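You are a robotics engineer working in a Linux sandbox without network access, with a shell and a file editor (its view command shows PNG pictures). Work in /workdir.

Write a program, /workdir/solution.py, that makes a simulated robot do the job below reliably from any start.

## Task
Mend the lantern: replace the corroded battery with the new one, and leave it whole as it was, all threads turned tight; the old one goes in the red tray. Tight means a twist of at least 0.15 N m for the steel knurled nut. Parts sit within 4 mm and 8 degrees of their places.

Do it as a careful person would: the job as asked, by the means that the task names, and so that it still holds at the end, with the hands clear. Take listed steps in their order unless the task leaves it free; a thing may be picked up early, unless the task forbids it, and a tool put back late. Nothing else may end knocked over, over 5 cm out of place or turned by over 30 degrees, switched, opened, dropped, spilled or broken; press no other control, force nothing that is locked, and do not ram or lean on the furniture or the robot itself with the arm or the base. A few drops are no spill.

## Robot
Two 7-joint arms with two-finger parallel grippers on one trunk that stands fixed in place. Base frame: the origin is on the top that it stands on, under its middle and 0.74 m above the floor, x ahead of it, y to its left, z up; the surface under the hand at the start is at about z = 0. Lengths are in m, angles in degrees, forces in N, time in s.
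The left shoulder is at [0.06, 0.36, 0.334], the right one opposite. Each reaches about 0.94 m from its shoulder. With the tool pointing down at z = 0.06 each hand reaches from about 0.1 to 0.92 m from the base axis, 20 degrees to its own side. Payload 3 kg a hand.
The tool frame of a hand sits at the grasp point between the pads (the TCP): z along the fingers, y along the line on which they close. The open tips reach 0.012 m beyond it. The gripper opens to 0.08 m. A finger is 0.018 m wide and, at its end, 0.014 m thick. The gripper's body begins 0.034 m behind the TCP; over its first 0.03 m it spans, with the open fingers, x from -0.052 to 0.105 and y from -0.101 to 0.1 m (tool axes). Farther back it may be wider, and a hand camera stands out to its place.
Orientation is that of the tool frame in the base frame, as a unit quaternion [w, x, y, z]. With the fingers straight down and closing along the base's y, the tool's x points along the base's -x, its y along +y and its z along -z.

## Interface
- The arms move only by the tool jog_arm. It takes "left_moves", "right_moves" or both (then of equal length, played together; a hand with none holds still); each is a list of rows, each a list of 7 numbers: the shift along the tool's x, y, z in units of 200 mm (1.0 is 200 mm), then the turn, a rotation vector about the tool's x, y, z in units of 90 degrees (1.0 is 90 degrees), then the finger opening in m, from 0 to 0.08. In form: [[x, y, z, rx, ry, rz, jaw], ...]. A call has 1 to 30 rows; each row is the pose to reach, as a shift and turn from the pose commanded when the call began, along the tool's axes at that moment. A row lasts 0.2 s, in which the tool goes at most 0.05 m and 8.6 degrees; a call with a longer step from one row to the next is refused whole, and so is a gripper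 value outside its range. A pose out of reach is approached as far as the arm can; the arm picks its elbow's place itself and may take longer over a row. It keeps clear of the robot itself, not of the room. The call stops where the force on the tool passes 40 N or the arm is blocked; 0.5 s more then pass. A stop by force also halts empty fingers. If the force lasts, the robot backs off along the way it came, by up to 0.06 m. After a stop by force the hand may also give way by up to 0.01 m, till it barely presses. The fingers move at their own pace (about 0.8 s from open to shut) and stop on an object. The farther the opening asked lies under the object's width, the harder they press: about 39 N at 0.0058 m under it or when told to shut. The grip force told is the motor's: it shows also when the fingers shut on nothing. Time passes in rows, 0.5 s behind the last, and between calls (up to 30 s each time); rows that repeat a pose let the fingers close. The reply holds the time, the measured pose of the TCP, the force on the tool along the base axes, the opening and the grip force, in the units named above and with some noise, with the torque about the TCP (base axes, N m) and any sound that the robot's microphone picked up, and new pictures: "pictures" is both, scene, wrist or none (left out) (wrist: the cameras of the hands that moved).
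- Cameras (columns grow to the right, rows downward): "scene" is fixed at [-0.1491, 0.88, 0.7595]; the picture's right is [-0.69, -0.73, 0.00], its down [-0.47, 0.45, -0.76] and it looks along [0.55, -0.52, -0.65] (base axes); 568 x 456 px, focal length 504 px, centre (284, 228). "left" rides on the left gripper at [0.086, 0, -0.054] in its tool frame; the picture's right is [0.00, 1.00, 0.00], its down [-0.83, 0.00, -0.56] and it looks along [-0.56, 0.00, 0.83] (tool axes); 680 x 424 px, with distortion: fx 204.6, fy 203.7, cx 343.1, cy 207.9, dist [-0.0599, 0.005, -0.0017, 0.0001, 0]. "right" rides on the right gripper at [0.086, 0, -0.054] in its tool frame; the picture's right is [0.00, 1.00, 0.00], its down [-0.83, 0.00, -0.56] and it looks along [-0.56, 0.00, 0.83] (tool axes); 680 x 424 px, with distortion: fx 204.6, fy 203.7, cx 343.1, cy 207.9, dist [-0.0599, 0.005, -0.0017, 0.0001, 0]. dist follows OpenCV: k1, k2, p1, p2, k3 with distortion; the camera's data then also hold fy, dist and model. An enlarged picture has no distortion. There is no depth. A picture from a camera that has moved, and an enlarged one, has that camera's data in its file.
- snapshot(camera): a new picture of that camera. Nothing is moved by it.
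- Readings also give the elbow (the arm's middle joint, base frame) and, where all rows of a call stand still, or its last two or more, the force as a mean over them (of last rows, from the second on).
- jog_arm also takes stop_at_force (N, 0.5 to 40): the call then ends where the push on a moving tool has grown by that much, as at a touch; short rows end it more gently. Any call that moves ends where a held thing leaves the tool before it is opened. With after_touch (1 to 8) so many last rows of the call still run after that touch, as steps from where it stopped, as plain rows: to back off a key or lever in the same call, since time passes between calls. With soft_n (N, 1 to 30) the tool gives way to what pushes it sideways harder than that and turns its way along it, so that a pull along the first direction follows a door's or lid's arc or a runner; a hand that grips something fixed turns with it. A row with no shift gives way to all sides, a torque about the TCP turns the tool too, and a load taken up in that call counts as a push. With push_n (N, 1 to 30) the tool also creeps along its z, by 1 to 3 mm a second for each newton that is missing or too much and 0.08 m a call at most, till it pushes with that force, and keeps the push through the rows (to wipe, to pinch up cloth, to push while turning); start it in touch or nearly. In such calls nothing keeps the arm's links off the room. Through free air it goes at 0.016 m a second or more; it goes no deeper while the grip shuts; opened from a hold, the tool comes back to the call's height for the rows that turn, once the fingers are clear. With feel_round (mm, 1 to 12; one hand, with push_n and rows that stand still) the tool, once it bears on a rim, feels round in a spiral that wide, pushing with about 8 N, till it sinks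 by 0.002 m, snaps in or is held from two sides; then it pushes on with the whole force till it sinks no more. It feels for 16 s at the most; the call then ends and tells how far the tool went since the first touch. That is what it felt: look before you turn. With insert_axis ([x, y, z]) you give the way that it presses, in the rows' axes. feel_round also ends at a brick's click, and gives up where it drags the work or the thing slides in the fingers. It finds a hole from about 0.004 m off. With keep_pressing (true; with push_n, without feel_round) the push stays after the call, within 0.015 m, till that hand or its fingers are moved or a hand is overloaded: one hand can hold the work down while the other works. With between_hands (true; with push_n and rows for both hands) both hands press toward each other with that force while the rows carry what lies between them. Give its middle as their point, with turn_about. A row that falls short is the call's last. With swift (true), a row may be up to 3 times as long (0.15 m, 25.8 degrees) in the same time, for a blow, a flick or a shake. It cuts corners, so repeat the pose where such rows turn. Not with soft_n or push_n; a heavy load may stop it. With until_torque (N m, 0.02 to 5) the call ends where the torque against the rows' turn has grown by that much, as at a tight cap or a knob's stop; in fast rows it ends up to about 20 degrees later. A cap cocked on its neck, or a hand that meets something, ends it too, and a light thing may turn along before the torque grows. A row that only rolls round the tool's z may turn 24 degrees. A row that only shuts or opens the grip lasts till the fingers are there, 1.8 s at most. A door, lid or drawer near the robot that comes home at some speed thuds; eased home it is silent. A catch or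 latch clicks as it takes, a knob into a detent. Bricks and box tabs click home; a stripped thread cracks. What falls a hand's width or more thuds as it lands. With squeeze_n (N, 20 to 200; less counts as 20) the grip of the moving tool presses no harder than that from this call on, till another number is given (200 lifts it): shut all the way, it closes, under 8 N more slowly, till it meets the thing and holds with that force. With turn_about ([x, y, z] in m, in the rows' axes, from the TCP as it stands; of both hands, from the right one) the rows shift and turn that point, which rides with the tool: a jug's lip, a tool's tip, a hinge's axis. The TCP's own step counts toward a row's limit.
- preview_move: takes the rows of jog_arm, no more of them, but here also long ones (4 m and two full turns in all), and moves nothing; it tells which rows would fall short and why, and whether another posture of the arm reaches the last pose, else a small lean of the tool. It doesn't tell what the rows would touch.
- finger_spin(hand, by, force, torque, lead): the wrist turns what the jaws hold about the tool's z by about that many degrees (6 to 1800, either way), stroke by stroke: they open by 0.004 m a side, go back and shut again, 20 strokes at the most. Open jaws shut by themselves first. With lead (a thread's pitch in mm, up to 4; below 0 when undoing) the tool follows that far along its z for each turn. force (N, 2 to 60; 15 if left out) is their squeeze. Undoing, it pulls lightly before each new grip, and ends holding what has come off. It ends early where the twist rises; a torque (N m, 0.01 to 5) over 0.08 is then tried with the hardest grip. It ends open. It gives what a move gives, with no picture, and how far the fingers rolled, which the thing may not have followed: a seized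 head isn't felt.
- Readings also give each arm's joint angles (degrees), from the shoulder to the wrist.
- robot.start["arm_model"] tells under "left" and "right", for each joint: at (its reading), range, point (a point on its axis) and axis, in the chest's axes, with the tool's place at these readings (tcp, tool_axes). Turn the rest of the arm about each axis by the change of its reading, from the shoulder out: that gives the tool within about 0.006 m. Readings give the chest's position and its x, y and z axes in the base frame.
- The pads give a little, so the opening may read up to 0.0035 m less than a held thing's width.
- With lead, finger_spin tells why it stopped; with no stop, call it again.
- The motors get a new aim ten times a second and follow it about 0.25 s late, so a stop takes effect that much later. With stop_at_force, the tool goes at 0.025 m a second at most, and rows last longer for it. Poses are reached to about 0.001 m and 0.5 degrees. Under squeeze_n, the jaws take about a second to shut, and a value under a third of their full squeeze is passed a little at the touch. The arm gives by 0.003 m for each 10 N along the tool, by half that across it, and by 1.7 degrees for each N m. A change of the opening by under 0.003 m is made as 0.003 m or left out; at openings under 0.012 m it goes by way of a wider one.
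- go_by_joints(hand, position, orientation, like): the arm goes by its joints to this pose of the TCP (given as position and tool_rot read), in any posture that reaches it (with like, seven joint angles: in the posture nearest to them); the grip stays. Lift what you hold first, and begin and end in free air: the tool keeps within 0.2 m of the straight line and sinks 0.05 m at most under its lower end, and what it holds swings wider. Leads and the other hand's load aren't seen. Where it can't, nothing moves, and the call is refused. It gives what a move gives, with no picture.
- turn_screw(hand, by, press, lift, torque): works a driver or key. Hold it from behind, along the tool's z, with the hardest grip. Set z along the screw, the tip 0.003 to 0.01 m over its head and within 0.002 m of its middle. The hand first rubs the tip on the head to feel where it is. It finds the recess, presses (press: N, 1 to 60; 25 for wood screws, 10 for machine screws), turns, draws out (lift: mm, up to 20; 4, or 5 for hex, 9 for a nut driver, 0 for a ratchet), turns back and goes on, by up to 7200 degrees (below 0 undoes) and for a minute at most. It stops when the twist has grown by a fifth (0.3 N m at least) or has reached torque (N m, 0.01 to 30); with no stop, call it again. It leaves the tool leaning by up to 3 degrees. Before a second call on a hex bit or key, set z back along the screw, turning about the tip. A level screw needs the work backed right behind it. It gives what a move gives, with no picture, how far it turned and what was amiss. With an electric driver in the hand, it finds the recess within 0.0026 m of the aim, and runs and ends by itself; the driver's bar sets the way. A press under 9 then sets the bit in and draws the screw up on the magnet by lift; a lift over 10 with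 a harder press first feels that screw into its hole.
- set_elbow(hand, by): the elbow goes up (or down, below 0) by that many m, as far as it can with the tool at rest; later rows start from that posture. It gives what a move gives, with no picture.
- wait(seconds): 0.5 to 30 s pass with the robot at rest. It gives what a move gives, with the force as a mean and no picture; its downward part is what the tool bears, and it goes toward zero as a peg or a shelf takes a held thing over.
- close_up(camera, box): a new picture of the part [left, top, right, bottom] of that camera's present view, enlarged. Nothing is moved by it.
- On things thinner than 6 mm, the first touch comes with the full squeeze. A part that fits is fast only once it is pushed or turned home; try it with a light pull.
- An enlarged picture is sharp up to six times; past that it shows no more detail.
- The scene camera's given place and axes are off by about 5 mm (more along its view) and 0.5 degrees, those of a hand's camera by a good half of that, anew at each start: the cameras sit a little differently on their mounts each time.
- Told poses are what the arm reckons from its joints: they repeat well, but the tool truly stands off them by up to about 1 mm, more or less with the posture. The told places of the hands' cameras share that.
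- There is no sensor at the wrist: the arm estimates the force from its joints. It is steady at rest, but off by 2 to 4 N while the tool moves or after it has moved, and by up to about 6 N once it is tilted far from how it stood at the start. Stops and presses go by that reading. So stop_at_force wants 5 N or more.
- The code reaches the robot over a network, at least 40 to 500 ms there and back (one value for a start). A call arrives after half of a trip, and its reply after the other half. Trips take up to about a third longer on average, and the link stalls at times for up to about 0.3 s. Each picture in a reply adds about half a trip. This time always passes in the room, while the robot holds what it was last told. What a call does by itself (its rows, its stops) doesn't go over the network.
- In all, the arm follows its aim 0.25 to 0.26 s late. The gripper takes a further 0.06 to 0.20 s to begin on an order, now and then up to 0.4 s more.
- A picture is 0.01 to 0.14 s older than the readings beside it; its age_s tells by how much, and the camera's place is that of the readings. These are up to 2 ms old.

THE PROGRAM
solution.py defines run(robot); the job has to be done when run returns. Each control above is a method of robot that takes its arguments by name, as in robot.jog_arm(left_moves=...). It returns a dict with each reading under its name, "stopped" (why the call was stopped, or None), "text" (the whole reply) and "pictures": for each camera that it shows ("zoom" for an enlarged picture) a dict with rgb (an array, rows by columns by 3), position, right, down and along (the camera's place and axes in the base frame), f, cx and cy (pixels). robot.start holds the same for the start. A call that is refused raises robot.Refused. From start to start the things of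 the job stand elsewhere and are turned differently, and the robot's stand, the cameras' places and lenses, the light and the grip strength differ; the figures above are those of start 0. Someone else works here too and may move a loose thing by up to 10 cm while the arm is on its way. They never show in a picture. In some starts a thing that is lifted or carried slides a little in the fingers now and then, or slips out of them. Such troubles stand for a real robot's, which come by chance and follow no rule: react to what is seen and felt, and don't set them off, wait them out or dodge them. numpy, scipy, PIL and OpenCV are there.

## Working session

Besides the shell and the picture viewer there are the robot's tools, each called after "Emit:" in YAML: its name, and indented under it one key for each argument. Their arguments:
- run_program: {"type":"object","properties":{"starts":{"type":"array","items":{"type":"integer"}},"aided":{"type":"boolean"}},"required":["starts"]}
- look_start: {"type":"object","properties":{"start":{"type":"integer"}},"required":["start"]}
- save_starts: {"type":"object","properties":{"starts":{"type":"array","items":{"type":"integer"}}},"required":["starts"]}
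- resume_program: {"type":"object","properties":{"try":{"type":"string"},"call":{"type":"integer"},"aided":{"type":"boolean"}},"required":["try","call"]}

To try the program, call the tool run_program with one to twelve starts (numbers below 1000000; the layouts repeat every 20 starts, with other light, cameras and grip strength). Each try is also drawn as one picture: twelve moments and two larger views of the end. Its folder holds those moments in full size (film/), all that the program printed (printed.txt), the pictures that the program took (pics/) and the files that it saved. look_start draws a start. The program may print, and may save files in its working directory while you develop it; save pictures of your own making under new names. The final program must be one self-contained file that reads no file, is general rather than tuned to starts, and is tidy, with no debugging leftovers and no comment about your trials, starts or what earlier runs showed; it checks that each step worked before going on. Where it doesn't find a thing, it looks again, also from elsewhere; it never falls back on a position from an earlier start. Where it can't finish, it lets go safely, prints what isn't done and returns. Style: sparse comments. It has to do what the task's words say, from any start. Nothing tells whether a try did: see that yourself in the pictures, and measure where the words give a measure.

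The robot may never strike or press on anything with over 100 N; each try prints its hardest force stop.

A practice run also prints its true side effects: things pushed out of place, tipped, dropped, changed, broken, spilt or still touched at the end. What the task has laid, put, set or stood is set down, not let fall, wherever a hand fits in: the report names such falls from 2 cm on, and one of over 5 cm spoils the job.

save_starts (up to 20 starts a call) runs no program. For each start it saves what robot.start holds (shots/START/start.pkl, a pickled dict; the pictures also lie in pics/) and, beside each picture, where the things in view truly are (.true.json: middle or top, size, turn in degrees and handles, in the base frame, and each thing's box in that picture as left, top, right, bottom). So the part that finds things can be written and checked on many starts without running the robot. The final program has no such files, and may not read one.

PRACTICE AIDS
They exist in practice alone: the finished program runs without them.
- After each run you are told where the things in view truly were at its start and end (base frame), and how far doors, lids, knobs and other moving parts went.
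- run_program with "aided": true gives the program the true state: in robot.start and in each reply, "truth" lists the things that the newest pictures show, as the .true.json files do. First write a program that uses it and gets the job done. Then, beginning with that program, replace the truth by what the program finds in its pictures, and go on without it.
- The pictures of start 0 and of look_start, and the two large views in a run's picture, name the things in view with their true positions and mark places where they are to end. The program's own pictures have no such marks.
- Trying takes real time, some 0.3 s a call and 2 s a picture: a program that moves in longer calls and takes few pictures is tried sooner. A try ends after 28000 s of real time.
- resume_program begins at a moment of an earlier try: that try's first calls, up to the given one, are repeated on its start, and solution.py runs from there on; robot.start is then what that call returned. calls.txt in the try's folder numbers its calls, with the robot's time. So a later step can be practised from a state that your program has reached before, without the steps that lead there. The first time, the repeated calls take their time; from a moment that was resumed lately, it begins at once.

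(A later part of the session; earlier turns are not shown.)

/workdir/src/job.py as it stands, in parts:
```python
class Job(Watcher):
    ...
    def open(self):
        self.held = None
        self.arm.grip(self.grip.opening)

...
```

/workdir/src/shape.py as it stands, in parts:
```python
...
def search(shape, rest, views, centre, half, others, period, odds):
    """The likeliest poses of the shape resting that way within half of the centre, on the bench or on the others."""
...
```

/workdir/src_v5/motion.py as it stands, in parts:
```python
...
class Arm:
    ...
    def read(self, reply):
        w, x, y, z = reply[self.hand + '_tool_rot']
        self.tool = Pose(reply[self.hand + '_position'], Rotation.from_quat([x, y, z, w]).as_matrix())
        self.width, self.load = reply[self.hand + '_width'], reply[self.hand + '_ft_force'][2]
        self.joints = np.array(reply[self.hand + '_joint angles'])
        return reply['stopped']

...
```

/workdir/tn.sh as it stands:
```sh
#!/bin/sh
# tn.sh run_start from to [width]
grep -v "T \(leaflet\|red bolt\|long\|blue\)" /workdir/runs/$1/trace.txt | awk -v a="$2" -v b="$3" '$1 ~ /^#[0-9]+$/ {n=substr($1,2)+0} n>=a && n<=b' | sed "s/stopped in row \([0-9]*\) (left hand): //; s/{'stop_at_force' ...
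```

```bash
cd /workdir && ./tn.sh 031_start167 262 325 150 | grep -v "close_up\|snapshot\|fit BODY\|^FREE_HAND\|^RECOVER\|^EXAMINE\|cands"; ls runs/031_start167/film
```

```text
  #262 t554 jog19 sf6 [0.405, 0.7059, 0.0854] yaw 90.1 tilt 29.8 f [-0.5, 0.6, -2.9] w 0.0472 q [-82  30  32] STOP touch 
  #263 t555 jog2  [0.4053, 0.706, 0.0856] yaw 90.1 tilt 30.3 f [-0.5, 0.0, 0.0] w 0.0589 q [-82  30  32]  
  #264 t556 jog3  [0.4053, 0.7363, 0.1375] yaw 90.0 tilt 30.2 f [-0.9, -0.6, 0.0] w 0.0589 q [-83  26  31]  
    fit BATTERY see [0.4046 0.7097 0.    ] yaw -0.0 tilt 0.0 moved [-0.7 -0.3  0. ] -0.0 share 1.00 
  #266 t563 jog30  [0.439, 0.763, 0.3276] yaw -102.0 tilt 3.3 f [0.9, 0.4, -0.7] w 0.0589 q [-92   4  45]  
  #267 t564 jog3  [0.4444, 0.7672, 0.33] yaw -124.6 tilt 0.3 f [0.9, 0.5, 0.6] w 0.0589 q [-91   3  45]  
  #269 t568 jog17  [0.3343, 0.7152, 0.3301] yaw -4.4 tilt 0.3 f [0.8, 2.2, 0.3] w 0.0589 q [-104  -25   48]  
  #271 t572 jog16  [0.4343, 0.6463, 0.3293] yaw 115.6 tilt 0.2 f [-0.1, 2.1, -0.3] w 0.0589 q [-120  -48   69]  
    grip plain [  0.   0. 100.] w 0.0470 lean 0 effort 0.00 0.1s
LIFT new battery t572
  #273 t577 jog16  [0.404, 0.7095, 0.1589] yaw 0.1 tilt 0.2 f [0.1, 0.9, 1.2] w 0.0589 q [-155  -20  112]  
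  #274 t578 jog1 sf15 [0.404, 0.7096, 0.1592] yaw 0.3 tilt 0.1 f [0.0, 1.1, 0.0] w 0.0589 q [-154  -21  110]  
    fit BATTERY see [0.4051 0.7094 0.    ] yaw 0.1 tilt 0.0 moved [0.3 0.1 0. ] -0.1 share 0.99 
  #276 t579 jog1  [0.4045, 0.7096, 0.1448] yaw 0.3 tilt 0.1 f [0.6, -0.4, 0.1] w 0.0589 q [-155  -25  112]  
  #277 t582 jog12 sf7 [0.4051, 0.709, 0.0997] yaw -0.1 tilt 0.4 f [0.0, 1.1, 0.3] w 0.0589 q [-155  -40  114]  
  #278 t583 jog2  [0.4051, 0.7092, 0.0997] yaw -0.1 tilt 0.3 f [-0.2, 1.2, 0.5] w 0.0468 q [-156  -40  114]  
    fit BATTERY sight [ 0.4047  0.7087 -0.0001] yaw -0.1 tilt 0.2 moved [-0.3 -0.5  0.3] -0.0 share 0.98 
  #280 t584 jog4  [0.4053, 0.7089, 0.1196] yaw -0.1 tilt 0.4 f [0.7, 2.5, -5.4] w 0.0468 q [-152  -38  110]  
PUT_ON new battery t584
  #281 t588 jog16  [0.3763, 0.3688, 0.2752] yaw -89.8 tilt 0.0 f [0.3, 1.3, -4.2] w 0.0464 q [-54 -59  51]  
  #282 t589 jog1 sf15 [0.3764, 0.3689, 0.2619] yaw -89.7 tilt 0.0 f [-0.5, -0.5, -2.7] w 0.0464 q [-54 -58  52]  
    fit BATTERY see_hold [0.3759 0.3688 0.1557] yaw -89.7 tilt 0.3 moved [ 0.   0.  -6.6] 0.0 share 0.98 
    slide [ 0.  -0.   6.6]
  #284 t591 jog2  [0.3752, 0.4135, 0.2684] yaw -89.7 tilt 0.2 f [-0.4, 0.6, -2.1] w 0.0464 q [-60 -55  50]  
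  #285 t597 jog30 sf6 [0.3751, 0.4134, 0.1946] yaw -89.7 tilt 0.0 f [1.4, -0.9, -4.1] w 0.0464 q [-61 -46  60]  
  #286 t604 jog30 sf6 [0.3751, 0.413, 0.1198] yaw -89.7 tilt 0.0 f [1.0, 1.7, -3.2] w 0.0464 q [-73 -30  79]  
  #287 t606 jog5 sf6 [0.3753, 0.4126, 0.1114] yaw -89.7 tilt 0.0 f [0.8, 0.9, -3.6] w 0.0464 q [-76 -27  82] STOP touch  
  #288 t607 jog2  [0.3752, 0.4125, 0.1115] yaw -89.6 tilt 0.0 f [0.6, 0.6, 0.7] w 0.0585 q [-76 -27  82]  
  #289 t608 jog2  [0.3752, 0.4126, 0.1115] yaw -89.6 tilt 0.0 f [0.6, 0.7, 0.6] w 0.0585 q [-76 -27  82]  
  #290 t609 jog4  [0.3749, 0.4121, 0.172] yaw -89.7 tilt 0.0 f [0.5, 0.3, -1.4] w 0.0585 q [-63 -42  65]  
    fit BATTERY see [0.3753 0.4121 0.005 ] yaw -89.7 tilt 0.0 moved [-0.  -0.4  0. ] 0.2 share 0.98 
REFIT contact bridge t609
PICK_UP contact bridge t609
SET_RIGHT contact bridge t609
    grip plain [ 0.  0. 14.] w 0.0194 lean 0 effort 0.31 0.1s
LIFT contact bridge t609
  #292 t612 jog9  [0.4941, 0.1698, 0.197] yaw -80.0 tilt 0.1 f [0.5, -0.2, 0.6] w 0.0316 q [-67 -44  89]  
  #293 t618 jog4 sf15 [0.4941, 0.1699, 0.0747] yaw -80.0 tilt 0.2 f [1.7, 0.8, 2.0] w 0.0316 q [-83 -48 113]  
    fit BRIDGE see [0.4943 0.1699 0.    ] yaw -79.8 tilt 0.0 moved [-0.6 -0.1  0. ] -0.1 share 0.99 
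  #295 t618 jog1  [0.4942, 0.1698, 0.0592] yaw -80.0 tilt 0.1 f [0.9, 1.0, 1.8] w 0.0316 q [-85 -49 115]  
  #296 t622 jog12 sf7 [0.4942, 0.1699, 0.0145] yaw -80.0 tilt 0.3 f [1.1, 0.5, 0.8] w 0.0316 q [-90 -54 122]  
  #297 t623 jog2  [0.4942, 0.1699, 0.0145] yaw -80.0 tilt 0.3 f [1.0, 0.6, 0.9] w 0.0 q [-90 -54 122]  
!! Trouble no grip on the contact bridge
  #298 t624 jog1  [0.4942, 0.1699, 0.0145] yaw -80.0 tilt 0.3 f [1.0, 0.5, 0.9] w 0.0 q [-90 -54 122]  
  #299 t625 jog2  [0.4942, 0.1699, 0.0145] yaw -80.0 tilt 0.3 f [0.9, 0.6, 0.8] w 0.0082 q [-90 -54 122]  
  #300 t626 jog5  [0.4941, 0.1702, 0.0547] yaw -80.0 tilt 0.3 f [1.5, 0.8, 0.1] w 0.0082 q [-86 -50 116]  
REFIT contact bridge t626
PICK_UP contact bridge t626
SET_RIGHT contact bridge t626
    grip plain [ 0.  0. 14.] w 0.0194 lean 0 effort 1.31 0.1s
LIFT contact bridge t626
  #301 t628 jog2  [0.4942, 0.17, 0.0745] yaw -79.5 tilt 0.4 f [1.7, 0.5, 1.6] w 0.0308 q [-83 -48 113]  
  #302 t628 jog1 sf15 [0.4938, 0.1701, 0.0745] yaw -79.9 tilt 0.2 f [1.9, 0.3, 1.9] w 0.0308 q [-83 -48 113]  
    fit BRIDGE see [0.4929 0.1795 0.    ] yaw -81.7 tilt 0.0 moved [-1.5  9.5  0. ] -1.9 share 0.13 
!! Trouble the contact bridge is not where it was
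  #304 t630 jog1  [0.4937, 0.1702, 0.0744] yaw -80.0 tilt 0.2 f [1.8, 0.0, 1.8] w 0.0308 q [-83 -48 113]  
  #305 t631 jog2  [0.4937, 0.1702, 0.0744] yaw -80.0 tilt 0.2 f [1.8, -0.1, 1.7] w 0.039 q [-83 -48 113]  
  #306 t632 jog4  [0.4937, 0.1696, 0.1148] yaw -80.0 tilt 0.2 f [1.1, -0.5, 0.9] w 0.039 q [-77 -46 105]  
FIND contact bridge t632
  #307 t637 jog21  [0.5395, 0.162, 0.3304] yaw 166.4 tilt 0.1 f [-0.4, 0.6, 1.0] w 0.039 q [-52 -15  70]  
  #309 t641 jog16  [0.4742, 0.2371, 0.3292] yaw -73.5 tilt 0.4 f [1.4, 0.0, 1.2] w 0.039 q [-57 -49  62]  
  #311 t644 jog16  [0.4455, 0.1191, 0.3295] yaw 46.6 tilt 0.3 f [1.1, 1.9, 1.5] w 0.039 q [-55 -63  67]  
  #313 t654 jog30  [0.5398, 0.263, 0.3298] yaw 176.9 tilt 0.2 f [0.8, 0.0, 1.2] w 0.039 q [-39 -15  48]  
  #315 t658 jog17  [0.4505, 0.3261, 0.3303] yaw -62.5 tilt 0.1 f [1.0, 0.9, 0.6] w 0.039 q [-53 -45  51]  
  #317 t662 jog16  [0.4441, 0.2057, 0.3299] yaw 57.4 tilt 0.1 f [0.8, 1.3, 0.5] w 0.039 q [-62 -71  63]  
REFIT contact bridge t662
PICK_UP contact bridge t662
SET_RIGHT contact bridge t662
    grip skew [41.  0. 20.] w 0.0290 lean 20 effort 0.21 0.2s
SQUARE_UP contact bridge t662
  #319 t669 jog23  [0.4787, 0.2048, 0.0755] yaw -113.3 tilt 20.0 f [0.4, 0.4, 1.3] w 0.0359 q [-81 -42 118]  
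  #320 t670 jog1 sf15 [0.4785, 0.2046, 0.0757] yaw -113.2 tilt 20.0 f [0.3, 0.5, 1.1] w 0.0359 q [-81 -41 118]  
    fit BRIDGE see [0.4817 0.2649 0.    ] yaw -82.9 tilt 0.0 moved [0.2 0.9 0. ] 0.1 share 0.89 
  #322 t671 jog1  [0.481, 0.21, 0.0618] yaw -113.1 tilt 19.9 f [0.2, -1.0, 2.8] w 0.0359 q [-85 -42 121]  
  #323 t674 jog12 sf7 [0.4863, 0.2241, 0.0205] yaw -112.7 tilt 20.0 f [1.1, -0.5, 2.9] w 0.0359 q [-95 -45 131]  
  #324 t675 jog2  [0.4864, 0.224, 0.0193] yaw -112.7 tilt 20.0 f [1.2, -0.6, 2.3] w 0.0191 q [-95 -46 131]  
  #325 t676 jog2  [0.4864, 0.224, 0.0192] yaw -112.7 tilt 20.0 f [1.2, -0.7, 2.2] w 0.0371 q [-95 -46 131]  
00_0s.png
01_40s.png
02_80s.png
03_135s.png
04_199s.png
05_296s.png
06_378s.png
07_533s.png
08_745s.png
09_924s.png
10_1082s.png
11_1216s.png
```

View /workdir/runs/031_start167/film.png

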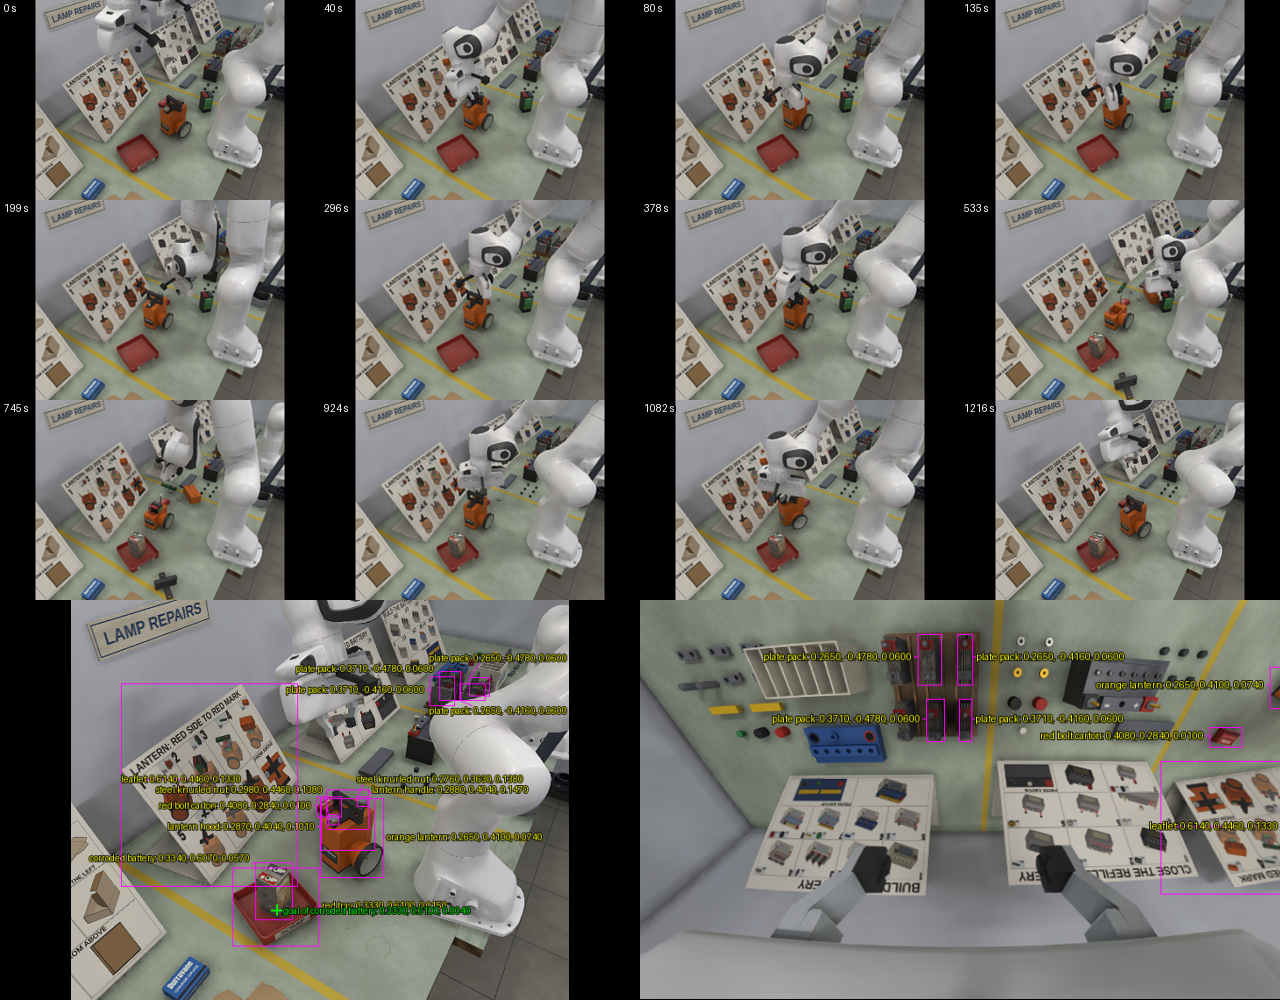

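```bash
cd /workdir && cat > tq.py <<'E'
import sys,re,glob
for run in sorted(glob.glob('runs/%s_*'%sys.argv[1])):
    L=open(run+'/trace.txt').read().split('SCREW_ON')[1:]; out=[]
    for block in L:
        W=block.split('WRENCH')
        if len(W)<2: continue
        rows=[]; last=None
        for l in W[-1].split('\n')[1:]:
            if l[:1].isupper(): break
            m=re.search(r'yaw ([-\d.]+) tilt .* f \[.*, ([-\d.]+)\] tz ([-\d.]+) w ([\d.]+)',l)
            if m and float(m[4])<0.023: rows.append([float(m[2]),float(m[3]),None])
            m=re.search(r'fit .* moved \[.*\] ([-\d.]+) share',l)
            if m and rows and rows[-1][2] is None: rows[-1][2]=float(m[1])
        P=[r for r in rows if r[0]>10]
        out.append('w%d F%.0f tz %s | follow %s'%(len(W)-1,P[-1][0],' '.join('%.2f'%r[1] for r in (P[:1]+P[1:][-3:])),[r[2] for r in P[-2:]]))
    print(run[-3:],'   '.join('%-62s'%o for o in out))
E
python3 tq.py 031; python3 tq.py 028
```

```text
161 w2 F24 tz -0.02 0.08 -0.04 0.17 | follow [-0.1, -5.9]            w2 F20 tz -0.06 0.02 0.09 0.03 | follow [-3.5, -5.5]          
162 w2 F24 tz 0.05 -0.01 0.23 0.18 | follow [-1.7, -7.3]             w1 F19 tz -0.13 0.21 0.14 0.17 | follow [-3.9, -7.4]          
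163 w2 F19 tz 0.14 0.16 0.31 0.18 | follow [-4.8, -8.6]              w2 F21 tz 0.12 0.29 0.46 0.32 | follow [-3.7, -9.0]           
164 w2 F23 tz 0.15 0.19 | follow [-0.5, -5.7]                        w2 F21 tz 0.09 0.36 0.31 0.38 | follow [-4.0, -8.3]           
165 w1 F21 tz 0.31 0.23 0.34 0.40 | follow [-3.7, -6.2]              w2 F22 tz 0.12 0.39 0.41 0.43 | follow [-1.0, -5.3]           
166 w2 F22 tz 0.10 0.12 0.17 0.47 | follow [-4.1, -5.7]              w2 F23 tz 0.03 0.26 0.28 0.42 | follow [-4.5, -9.1]           
167 w3 F24 tz 0.18 0.45 | follow [-0.4, -8.7]                        w2 F23 tz 0.11 0.12 0.32 0.37 | follow [-3.3, -5.2]           
168 w2 F27 tz 0.19 -0.09 0.08 0.27 | follow [-0.1, -5.2]             w2 F27 tz 0.01 0.24 0.36 0.33 | follow [-1.7, -5.2]           
169 w1 F23 tz 0.04 0.24 0.17 0.36 | follow [-3.0, -7.2]              w1 F18 tz -0.06 0.11 0.22 0.39 | follow [-0.8, -5.3]          
170 w2 F19 tz 0.01 0.21 0.29 0.28 | follow [-3.5, -5.8]              w2 F21 tz -0.09 0.26 0.21 0.28 | follow [-0.4, -9.2]          
171 w2 F24 tz 0.26 0.40 | follow [-0.9, -6.8]                        w2 F23 tz 0.01 0.29 0.23 0.47 | follow [-1.5, -5.2]           
172 w2 F24 tz 0.27 0.25 0.32 0.42 | follow [-4.8, -7.3]              w2 F22 tz 0.28 0.24 0.42 0.49 | follow [-2.7, -8.0]           
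140 
141 w2 F22 tz 0.07 0.28 0.34 0.13 | follow [-1.9, -7.8]              w2 F18 tz -0.34 0.18 0.02 0.23 | follow [-2.0, -9.0]          
142 w2 F22 tz 0.22 0.22 | follow [-0.5, -5.1]                        w2 F23 tz 0.17 0.51 0.54 0.47 | follow [-2.9, -9.3]           
143 w2 F19 tz -0.06 0.21 0.19 0.25 | follow [-0.9, -6.7]             w2 F22 tz 0.06 0.44 0.42 0.26 | follow [-4.9, -9.6]           
144 w2 F20 tz 0.08 0.18 0.23 0.28 | follow [-4.4, -5.3]              w2 F20 tz 0.14 0.16 0.36 0.30 | follow [-4.8, -8.8]           
145 w2 F22 tz -0.22 0.17 0.25 0.37 | follow [-3.5, -6.4]             w2 F21 tz 0.16 0.19 0.28 | follow [-4.0, -5.2]                
146 w2 F23 tz 0.09 0.34 0.37 0.28 | follow [-2.1, -6.2]              w2 F22 tz -0.02 0.31 0.38 0.40 | follow [-0.1, -5.6]          
147 
148 w2 F23 tz -0.20 -0.03 0.06 0.17 | follow [-2.3, -7.0]            w2 F25 tz -0.03 0.03 0.26 0.26 | follow [-2.7, -6.6]          
149 w2 F24 tz 0.16 0.14 0.23 0.28 | follow [-2.5, -5.0]              w1 F20 tz -0.02 0.17 0.30 0.40 | follow [0.2, -7.1]           
150 w2 F19 tz 0.19 0.25 0.37 0.31 | follow [0.0, -7.6]               w2 F21 tz 0.09 0.18 0.27 0.34 | follow [-3.3, -8.8]           
151 w2 F24 tz -0.08 0.18 0.18 | follow [-2.2, -6.6]                  w1 F20 tz 0.27 0.32 0.30 0.23 | follow [-0.7, -9.0]           
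```

```bash
cd /workdir && cat build.sh && wc -l src/*.py && cat src/motion.py
```

```text
#!/bin/sh
cd /workdir/src && cat motion.py camera.py shape.py parts.py bench.py plan.py look.py job.py "$@" > ../solution.py && cd .. && python3 -m py_compile solution.py && wc -l solution.py
    72 src/base0.py
    47 src/bench.py
   100 src/camera.py
    15 src/dev.py
   420 src/job.py
   155 src/look.py
   207 src/motion.py
   184 src/parts.py
   201 src/plan.py
   283 src/shape.py
   104 src/trace.py
    41 src/x1.py
    34 src/x2.py
    28 src/x3.py
    38 src/x4.py
    20 src/x5.py
    19 src/x6.py
  1968 total
from contextlib import suppress
from functools import cached_property, lru_cache
from itertools import product
from operator import itemgetter

import cv2
import numpy as np
from scipy import ndimage
from scipy.spatial import ConvexHull
from scipy.spatial.transform import Rotation

UP = np.array([0.0, 0.0, 1.0])
DOWN = np.diag([-1.0, 1.0, -1.0])


class Trouble(Exception):
    pass


def turn(axis, degrees):
    return Rotation.from_euler(axis, degrees, degrees=True).as_matrix()


def down(yaw, pitch=0.0):
    """Fingers down, hand camera looking toward yaw; pitch leans the wrist that way too."""
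    return turn('z', yaw) @ turn('y', pitch) @ DOWN


def wrap(angle, period=360.0):
    return (angle + period / 2) % period - period / 2


def heading(v):
    return np.degrees(np.arctan2(v[..., 1], v[..., 0]))


def yaw_of(R):
    return heading(R[..., 1]) - 90


def lean_of(R):
    return np.arccos(np.clip(-R[..., 2, 2], -1, 1))


def rotvec(R):
    return Rotation.from_matrix(R).as_rotvec()


def spin(v):
    return Rotation.from_rotvec(v).as_matrix()


class Pose:
    """A pose; for weighing many at once, p and R may be stacks."""

    def __init__(self, p, R=np.eye(3)):
        self.p, self.R = np.array(p, float), R

    def __matmul__(self, other):
        return Pose(self.p + (self.R @ other.p[..., None])[..., 0], self.R @ other.R)

    def __getitem__(self, index):
        return Pose(self.p[index], self.R[index])

    @property
    def origin(self):
        return self.p if self.p.ndim == 1 else self.p[:, None]

    def place(self, points):
        return np.asarray(points, float) @ np.swapaxes(self.R, -1, -2) + self.origin

    def local(self, points):
        return (np.asarray(points, float) - self.origin) @ self.R

    def inverse(self):
        return Pose(self.local(np.zeros(3)), self.R.T)

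    def nudged(self, d):
        return Pose(self.p + d[:3], spin(d[3:]) @ self.R)

    def way_to(self, other):
        return np.concatenate([other.p - self.p, rotvec(other.R @ self.R.T)])

    def apart(self, other):
        """Distance and angle."""
        d = self.way_to(other)
        return np.array([np.linalg.norm(d[:3]), np.degrees(np.linalg.norm(d[3:]))])

    def raised(self, height):
        return Pose(self.p + UP * height, self.R)

    def at_least(self, z):
        return self.raised(max(z - self.p[2], 0))

    def backed(self, length):
        return Pose(self.p - self.R[..., 2] * length, self.R)

    def turned(self, degrees):
        return Pose(self.p, turn('z', degrees) @ self.R)

    @property
    def yaw(self):
        return heading(self.R[:, 0])


def standing(x, y, z=0.0, yaw=0.0):
    return Pose([x, y, z], turn('z', yaw))


def every(places, turns):
    return Pose(np.repeat(places, len(turns), 0), np.tile(turns, (len(places), 1, 1)))


class Arm:
    WRIST, CRANK = 0.207, 0.088
    FOREARM = np.array([(inward, right, rise) for right in np.linspace(-0.07, 0.13, 7)
                        for inward, rise in ((0.03, -0.02), (0.05, -0.05), (0.09, -0.065), (0.14, -0.045), (0.18, -0.01))])

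    def __init__(self, robot, hand):
        self.robot, self.hand, self.jaw = robot, hand, 0.08
        self.shoulder = np.add(robot.start['chest position'], robot.start['arm_model'][hand]['point'][0])
        self.mid_roll = -45 if hand == 'left' else 45
        self.read(robot.start)
        self.aim = self.tool

    def read(self, reply):
        w, x, y, z = reply[self.hand + '_tool_rot']
        self.tool = Pose(reply[self.hand + '_position'], Rotation.from_quat([x, y, z, w]).as_matrix())
        self.width, self.load = reply[self.hand + '_width'], reply[self.hand + '_ft_force'][2]
        self.joints = np.array(reply[self.hand + '_joint angles'])
        return reply['stopped']

    def reaches(self, tool, margin=0.0):
        """Whether the tool can stand so, and come there from above."""
        to_shoulder = np.array([self.shoulder - tool.backed(self.WRIST).p - UP * rise for rise in np.linspace(0, 0.16, 5)])
        along = np.sum(to_shoulder * tool.R[..., 2], -1)
        span = np.hypot(along, np.sqrt(np.sum(to_shoulder ** 2, -1) - along ** 2) - self.CRANK)
        roll = wrap(yaw_of(tool.R) - heading(tool.p - self.shoulder) - self.mid_roll)
        within = (span > 0.219 + margin) & (span < 0.67 - margin) & (along > -0.75 * span)
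        return within.all(0) & (np.abs(roll) < 154 - 800 * margin)

    def underside(self, tool, opening):
        """Points under the hand, the wrist and the forearm."""
        wrist = tool.backed(self.WRIST).p
        inward = (self.shoulder - wrist) * [1, 1, 0]
        inward /= np.linalg.norm(inward, axis=-1, keepdims=True)
        axes = np.stack(np.broadcast_arrays(inward, np.cross(UP, inward), UP), -1)
        return np.concatenate([tool.place(hand_points(opening)), Pose(wrist, axes).place(self.FOREARM)], -2)

    def polar(self, pose):
        """The wrist's bearing, distance and height from the shoulder, the tool's lean, and its roll."""
        wrist = pose.backed(self.WRIST).p - self.shoulder
        R = turn('z', -heading(wrist)) @ pose.R
        lean = np.cross(R[:, 2], UP)
        lean /= np.sinc(lean_of(R) / np.pi)
        roll = wrap(yaw_of(spin(-lean) @ R) - self.mid_roll)
        return np.array([heading(wrist), np.hypot(*wrist[:2]), wrist[2], *lean, roll])

    def from_polar(self, bearing, distance, height, *lean_and_roll):
        *lean, roll = lean_and_roll
        arm = Pose(self.shoulder, turn('z', bearing)) @ Pose([distance, 0, height], spin(lean) @ down(roll + self.mid_roll))
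        return arm.backed(-self.WRIST)

    def steps(self, way, step, arc=False):
        """Poses along the way, no more than step apart; with arc, the way leads round the shoulder."""
        poses = []
        for start, end in zip(way, way[1:]):
            def pose(t):
                if arc:
                    return self.from_polar(*(self.polar(start) * (1 - t) + self.polar(end) * t))
                return start.nudged(start.way_to(end) * t)

            pace = 100 * np.max([pose(t).apart(pose(t + 0.01)) for t in (0, 0.5, 0.99)], 0)
            n = max(1, int(np.ceil(np.max(pace / [step, min(8.0, step * 400)]))))
            poses += [pose(k / n) for k in range(1, n + 1)]
        return poses

    def row(self, pose, jaw):
        step = self.aim.inverse() @ pose
        return [*(step.p / 0.2).tolist(), *(rotvec(step.R) / (np.pi / 2)).tolist(), float(jaw)]

    def jog(self, poses_and_jaws, pressing=False, **options):
        """Returns whether a touch ended the move. Rows count from the commanded pose, which aim keeps track of."""
        rows = [self.row(*item) for item in poses_and_jaws]
        stopped = self.read(self.robot.jog_arm(**{self.hand + '_moves': rows}, **options))
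        self.aim, self.jaw = poses_and_jaws[-1]
        miss = np.max(self.aim.apart(self.tool) / [0.002, 1.7]) * (not pressing)
        self.aim = self.aim.nudged(self.aim.way_to(self.tool) * (1.0 if stopped or miss > 1 else 0.0 if pressing else 0.3))
        if stopped and 'force on the tool changed' in stopped:
            return True
        if stopped or miss > 3:
            raise Trouble(stopped or 'the arm fell short')
        return False

    def go(self, *way, jaw=None, step=0.04, arc=False, **options):
        poses = self.steps([self.aim, *way], step, arc)
        jaw = self.jaw if jaw is None else jaw
        return any(self.jog([(pose, jaw) for pose in poses[k:k + 30]], **options) for k in range(0, len(poses), 30))

    def unwind(self):
        """Back to the pose and posture of the start, for a shoulder that has wound itself up."""
        position, orientation, like = (self.robot.start[f'{self.hand}_{key}'] for key in ('position', 'tool_rot', 'joint angles'))
        self.read(self.robot.go_by_joints(hand=self.hand, position=position, orientation=orientation, like=like))
        self.aim = self.tool

    def grip(self, jaw):
        self.jog([(self.aim, jaw)] * 2)
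```

```bash
cd /workdir && cat src/job.py
```

```text
class Job(Watcher):
    def __init__(self, robot):
        super().__init__(robot)
        self.held = self.grip = self.hold = self.sighted = self.goal = self.place = self.home = None
        self.tight = []

    def travel(self, goal):
        """Up, across and down to the goal, high enough to pass over everything."""
        start, cloud = self.arm.aim, hand_points(self.arm.jaw)
        if self.held:
            cloud = np.vstack([cloud, self.hold.place(self.held.shape.cloud)])
        gap = self.room(self.held)

        def room(tool, sag=0.0):
            return gap(np.vstack([self.arm.underside(tool, self.arm.jaw), tool.place(cloud)]) - UP * sag)

        wanted = np.clip(min(room(start), room(goal)), 0.012, 0.025)
        lowest = min(start.p[2], goal.p[2])
        if np.linalg.norm((goal.p - start.p)[:2]) > 0.04:
            lowest = max(lowest, 0.115 - (cloud @ goal.R[2]).min())
        for z in np.arange(lowest, max(lowest, 0.42) + 0.001, 0.01):
            way = [start.at_least(z), goal.at_least(z)]
            if min(room(tool, 0.015) for tool in self.arm.steps(way, 0.015, arc=True)) >= wanted:
                break
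        self.arm.go(*way, arc=True)
        if self.arm.go(goal, arc=True, stop_at_force=15):
            raise Trouble('the hand met something on its way')
        if self.held:
            self.held.pose = self.arm.tool @ self.hold

    def calibrate(self):
        views = []
        for yaw, z in ((-90, 0.25), (0, 0.21), (90, 0.25), (180, 0.22)):
            self.travel(self.body.pose @ Pose([0, 0, z], down(yaw)))
            views.append(self.picture((self.whole, self.body.pose)))
            if yaw == -90:
                self.fit_lantern(views[0])
        self.put_lantern(fit(self.whole, self.body.pose, views, calibrate=True)[0])

    def approach(self, part, grip):
        self.grip, self.arm.jaw, self.goal = grip, grip.opening, part.pose @ grip
        self.travel(self.goal.backed(HOVER))
        self.see(part)
        tool = part.pose @ grip
        if tool.apart(self.goal)[1] > 20:
            raise Trouble(f'the {part.name} stands turned')
        self.arm.go(tool.backed(HOVER - 0.015))
        if self.arm.go(tool, step=0.004, stop_at_force=7):
            raise Trouble(f'the hand met something at the {part.name}')

    def close_on(self, part):
        self.arm.grip(0.0)
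        if not self.holding():
            raise Trouble(f'no grip on the {part.name}')

    def holding(self):
        return self.arm.jaw == 0 and -0.005 < self.arm.width - self.grip.width < 0.003

    def take(self, part):
        self.close_on(part)
        off = (part.pose @ self.grip).local(self.arm.tool.p)
        self.held, self.hold = part, Pose(-off * [1, 0, 1]) @ self.grip.inverse()

    def sight(self):
        """Note how the part looks in the fingers, to tell later how far it slid."""
        view = self.picture((self.held.shape, self.held.pose))
        tool = view.told @ self.eye.inverse()
        doubt = np.kron(np.eye(2), tool.R) @ np.diag([0.003, 0.001, 0.003, 0.01, 0.02, 0.01])
        self.sighted = tool.inverse() @ fit(self.held.shape, tool @ self.hold, [view], doubt, self.things(self.held))[0]

    def see_hold(self):
        """Correct the hold for a slide, and measure the lantern in the same picture."""
        part, pose = self.held, self.arm.tool @ self.hold
        view = self.picture((part.shape, pose), (BODY, self.body.pose))
        tool = view.told @ self.eye.inverse()
        before = tool @ self.sighted
        now, share = best_fit(part.shape, [before.raised(-drop) for drop in (0, 0.004, 0.008, 0.012)], view, SLID,
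                              self.things(part), 0.003)
        if share < 0.45:
            raise Trouble(f'the {part.name} has shifted in the fingers')
        slide = Pose((now.p - before.p) @ tool.R)
        self.hold, self.sighted = slide @ self.hold, slide @ self.sighted
        part.pose = tool @ self.hold
        self.fit_lantern(view)

    def lower(self, tool, force=6):
        """Down till the load bears; returns by how much the tool stays above its goal."""
        self.arm.go(tool.raised(-0.004), step=0.0025, stop_at_force=force)
        return self.arm.tool.p[2] - tool.p[2]

    def open(self):
        self.held = None
        self.arm.grip(self.grip.opening)

    def let_go(self, part):
        self.open()
        self.arm.go(self.arm.aim.backed(HOVER), step=0.02)
        self.see(part)

    def carry_lantern(self, pose):
        """By its handle and just off the bench."""
        self.take(self.body)
        self.arm.go(self.arm.aim.raised(0.011), step=0.004)
        self.arm.go((pose @ self.grip).raised(0.011), step=0.012)
        self.lower(pose @ self.grip)
        self.put_lantern(pose)
        self.let_go(self.body)

    def move_lantern(self, loose, aside=False):
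        self.approach(self.body, self.lantern_grip(self.body.pose))
        self.watch()
        self.home = self.home or self.body.pose
        self.carry_lantern(self.lantern_place(self.grip, loose, aside))

    def return_lantern(self, pose=None):
        pose = pose or self.home
        self.approach(self.body, self.lantern_grip(self.body.pose, pose))
        self.carry_lantern(pose)

    def at_nut(self, nut, angle=0.0):
        return (standing(*nut.pose.p[:2], self.seat(nut).p[2], self.body.pose.yaw) @ nut.grip).turned(angle)

    def wind(self, nut, degrees):
        nut.slack = min(nut.slack + degrees, THREAD)
        nut.pose = standing(*nut.pose.p[:2], self.seat(nut).p[2], self.body.pose.yaw)

    def follow(self, nut, angles):
        """See how far the lantern has turned about the nut; the angles are guesses."""
        pivot, before = Pose(nut.pose.p), self.body.pose
        self.fit_lantern(self.picture((BODY, before), (HANDLE, self.handle.pose)),
                         *[pivot.turned(angle) @ pivot.inverse() @ before for angle in angles])
        return wrap(self.body.pose.yaw - before.yaw)

    def spin_nut(self, nut, sign, strokes):
        """Quick strokes on a nut that runs free; a sign above 0 undoes."""
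        self.arm.go(self.at_nut(nut, -sign * STROKE), jaw=nut.grip.opening)
        rows, swing = [], sign * np.linspace(-STROKE, STROKE, 5)
        for _ in range(strokes):
            for angle in swing:
                rows.append((self.at_nut(nut, angle), 0.0))
                self.wind(nut, sign * GAIN / len(swing))
            rows += [(self.at_nut(nut, angle), nut.grip.opening) for angle in swing[::-1]]
        self.arm.jog(rows)
        self.follow(nut, (0, 6 * sign))

    def wrench(self, nut, sign, steps):
        """A slow stroke that presses the lantern to the bench, whose friction then sets the twist.

        Returns whether the nut took the lantern along under the full push.
        """
        self.arm.go(self.at_nut(nut, -sign * STROKE), jaw=nut.grip.opening)
        self.close_on(nut)
        height, firm = self.arm.tool.p[2], False
        self.arm.go(self.arm.aim.raised(-PUSH), step=0.0015, pressing=True)
        self.follow(nut, (0,))
        for _ in range(steps):
            self.arm.go(self.arm.aim.turned(sign * 10), pressing=True)
            followed = self.follow(nut, (0, 5 * sign, 10 * sign))
            self.wind(nut, sign * 10 - followed)
            sunk = height - self.arm.tool.p[2] > 0.003
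            firm = sign * followed > 5 and self.arm.load > 17 and not sunk
            if sunk or sign * followed > 5:
                break
        self.arm.go(self.arm.aim.raised(PUSH - 0.001), step=0.004, pressing=True)
        self.open()
        return firm

    def unscrew(self, nut):
        nut.pose = Pose(nut.pose.p, self.body.pose.R)
        self.approach(nut, nut.grip)
        if nut.slack < 30 and self.wrench(nut, 1, 4) and self.wrench(nut, 1, 4):
            raise Trouble('a nut is seized')
        for _ in range(16):
            if nut.slack >= THREAD:
                self.arm.go(self.at_nut(nut))
                self.take(nut)
                if not self.arm.go(self.arm.aim.raised(0.006), step=0.001, stop_at_force=6):
                    return
                self.open()
            self.spin_nut(nut, 1, 3)
        raise Trouble('a nut does not come off')

    def screw_on(self, nut):
        while nut.slack > GAIN:
            self.spin_nut(nut, -1, int(min(3, nut.slack // GAIN)))
        while nut.slack > -720:
            if self.wrench(nut, -1, 8):
                nut.slack = 0
                self.tight.append(nut)
                self.arm.go(self.at_nut(nut))
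                return
        nut.slack = THREAD
        raise Trouble('a nut does not turn tight')

    def take_off(self, part, choose_place):
        if part in self.nuts:
            self.unscrew(part)
        else:
            self.approach(part, part.grip)
            self.take(part)
        self.watch()
        self.place = choose_place(part, self.hold.inverse(), self.grip.opening)
        self.mounted.remove(part)
        self.arm.go(self.arm.aim.raised(CLEAR - (self.arm.aim @ self.hold).p[2]), step=0.006)
        self.set_down(*self.place)

    def set_down(self, release, rest):
        part, self.goal = self.held, release @ self.hold.inverse()
        self.travel(self.goal.raised(0.04))
        if part is self.old and self.in_tray(part):
            self.see(self.tray)
        if not -0.004 < self.lower(self.goal) < 0.024:
            raise Trouble(f'the {part.name} does not reach the bench')
        part.pose = rest
        self.let_go(part)

    def park(self):
        with suppress(Trouble):
            self.place = self.free_place(self.held, self.hold.inverse(), self.grip.opening)
        self.set_down(*self.place)

    def lift(self, part, grip):
        self.approach(part, grip)
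        self.take(part)
        self.place = part.pose, part.pose
        if grip is part.grip:
            self.sight()
        self.arm.go(self.arm.aim.raised(0.02), step=0.006)

    def square_up(self, part, grip):
        self.approach(part, grip)
        self.tried.append(self.goal)
        self.arm.grip(0.0)
        self.open()
        self.arm.go(self.arm.aim.backed(HOVER), step=0.02)

    def set_right(self, part):
        """Turn the part or set it down anew, till it stands on the bench where the plain grip reaches it."""
        for _ in range(8):
            grip, place = self.next_grip(part)
            if grip is part.grip:
                return
            if place:
                self.lift(part, grip)
                self.set_down(*place)
            else:
                self.square_up(part, grip)
            self.check(part)
        raise Trouble(f'the {part.name} does not come to stand')

    def pick_up(self, part):
        self.set_right(part)
        self.lift(part, part.grip)

    def shift(self, part):
        self.pick_up(part)
        self.park()

    def put_on(self, part):
        """Over the studs and down; where it catches on an edge, feel round for the way in."""
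        def at(height, shift=np.zeros(3)):
            return self.seat(part).raised(height) @ Pose(shift) @ self.hold.inverse()

        clear = CLEAR - self.seat(part).p[2]
        self.travel(at(clear + 0.022) if part in self.nuts else at(clear) @ Pose([-0.045, 0, 0]))
        self.see_hold()
        self.arm.go(at(clear))
        left = self.lower(at(0))
        for k, shift in enumerate([np.zeros(3), *PROBES]):
            if left < 0.0025:
                break
            self.arm.go(self.arm.aim.raised(0.003))
            if k == 0:
                self.see_hold()
            self.arm.go(at(self.arm.aim.p[2] - at(0).p[2], shift))
            left = self.lower(at(0, shift), 9)
        if abs(left) > 0.0035:
            raise Trouble(f'the {part.name} does not go home')
        part.pose = self.seat(part)
        self.mounted.append(part)

    def remove(self, part):
        if part in self.mounted:
            self.take_off(part, self.free_place)
        elif self.in_reach(part):
            self.set_right(part)
        for fallen in [nut for nut in self.nuts if nut not in self.mounted and nut.middle[2] > 0.05]:
            self.check(fallen)
            if self.in_reach(fallen):
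                self.set_right(fallen)

    def discard(self, part):
        if part in self.mounted:
            self.take_off(part, self.tray_place)
        while not self.in_tray(part):
            self.pick_up(part)
            self.set_down(*self.tray_place(part, self.hold.inverse(), self.grip.opening))

    def refit(self, part):
        if part in self.mounted and not self.seated(part):
            self.remove(part)
        if part not in self.mounted:
            self.pick_up(part)
            self.put_on(part)
            self.open()
        else:
            self.approach(part, part.grip)
        if part in self.nuts:
            self.screw_on(part)
        self.let_go(part)
        if not self.seated(part):
            raise Trouble(f'the {part.name} is off its place')

    def fetch(self, nut):
        """Stand the lantern aside for as long as it takes to get a nut out from beside it."""
        self.check(nut)
        place = self.body.pose
        self.kept_free = [(self.whole, place)]
        self.persist(self.move_lantern, nut, True)
        with suppress(Trouble):
            self.persist(self.shift, nut)
        self.persist(self.return_lantern, place)

    def refit_nuts(self):
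        """A nut that lies out of reach comes last: by then the other holds the handle on."""
        while loose := [nut for nut in self.nuts[::-1] if nut not in self.tight]:
            handy = [nut for nut in loose if nut in self.mounted or self.in_reach(nut)]
            if self.tight and not handy:
                self.fetch(loose[0])
            self.refit((handy or loose)[0])

    def free_hand(self):
        """Set down what the hand still holds, and leave the things."""
        part = self.held
        if part and part not in self.mounted:
            pose = self.arm.tool @ self.hold
            if part is self.body:
                self.put_lantern(standing(*pose.p[:2], 0, pose.yaw))
            else:
                part.pose = pose
            if not self.holding():
                self.missing.append(part)
            elif part is self.body:
                self.lower(part.pose @ self.hold.inverse())
            else:
                return self.park()
        self.held = None
        self.arm.go(self.arm.tool, pressing=True)
        self.arm.grip(max(self.arm.jaw, min(self.arm.width + 0.008, 0.08)))
        with suppress(Trouble):
            self.arm.go(self.arm.aim.backed(0.04), step=0.01)

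    def look_on_lantern(self, part):
        """A part may have fallen onto the studs, and may have knocked the lantern round."""
        for _ in range(2):
            self.arm.jaw, before = part.grip.opening, self.body.pose
            self.travel(self.seat(part).raised(HOVER).at_least(CLEAR - 0.05) @ part.grip)
            if self.see_on_studs(part):
                return self.mounted.append(part)
            self.examine(self.body, before)
            if np.all(before.apart(self.body.pose) < [0.002, 2]):
                return

    def recover(self):
        self.free_hand()
        while self.missing:
            part = self.missing[0]
            if part in self.mounted:
                self.mounted.remove(part)
            if part not in (self.body, self.tray) and np.linalg.norm((part.pose.p - self.seat(part).p)[:2]) < 0.06:
                self.look_on_lantern(part)
            if part not in self.mounted:
                self.find(part)
            self.missing = [other for other in self.missing if other is not part]

    def persist(self, step, *args):
        for attempt in range(9, -1, -1):
            try:
                if attempt < 9:
                    self.recover()
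                return step(*args)
            except (Trouble, self.robot.Refused) as trouble:
                self.tried += [self.goal] * bool(self.goal)
                self.goal = None
                if not attempt:
                    raise Trouble(trouble)

    def give_up(self):
        """Leave nothing in the hand: what finds no place goes down where it is."""
        with suppress(Trouble, self.robot.Refused):
            self.free_hand()
        with suppress(Trouble, self.robot.Refused):
            if self.held:
                self.lower(Pose(self.arm.aim.p * [1, 1, 0], self.arm.aim.R))
        with suppress(Trouble, self.robot.Refused):
            self.held = None
            self.free_hand()
            self.rise()

    def steps(self):
        return [('clear the right arm away', self.clear_right_arm), ('find the things', self.survey),
                ('bring the lantern in reach', self.move_lantern, self.new), ('measure the lantern', self.calibrate),
                *[(f'take off the {part.name}', self.remove, part) for part in (*self.nuts, self.handle, self.hood, self.bridge)],
                ('put the corroded battery in the tray', self.discard, self.old),
                *[(f'fit the {part.name}', self.refit, part) for part in (self.new, self.bridge, self.hood, self.handle)],
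                ('fit and tighten the nuts', self.refit_nuts), ('stand the lantern back', self.return_lantern), ('lift the hand clear', self.rise)]


def run(robot):
    job = Job(robot)
    steps = job.steps()
    try:
        while steps:
            job.persist(*steps[0][1:])
            del steps[0]
    except Trouble as trouble:
        print(f'Stopped: {trouble}. Not done:', '; '.join(step[0] for step in steps))
        job.give_up()
```

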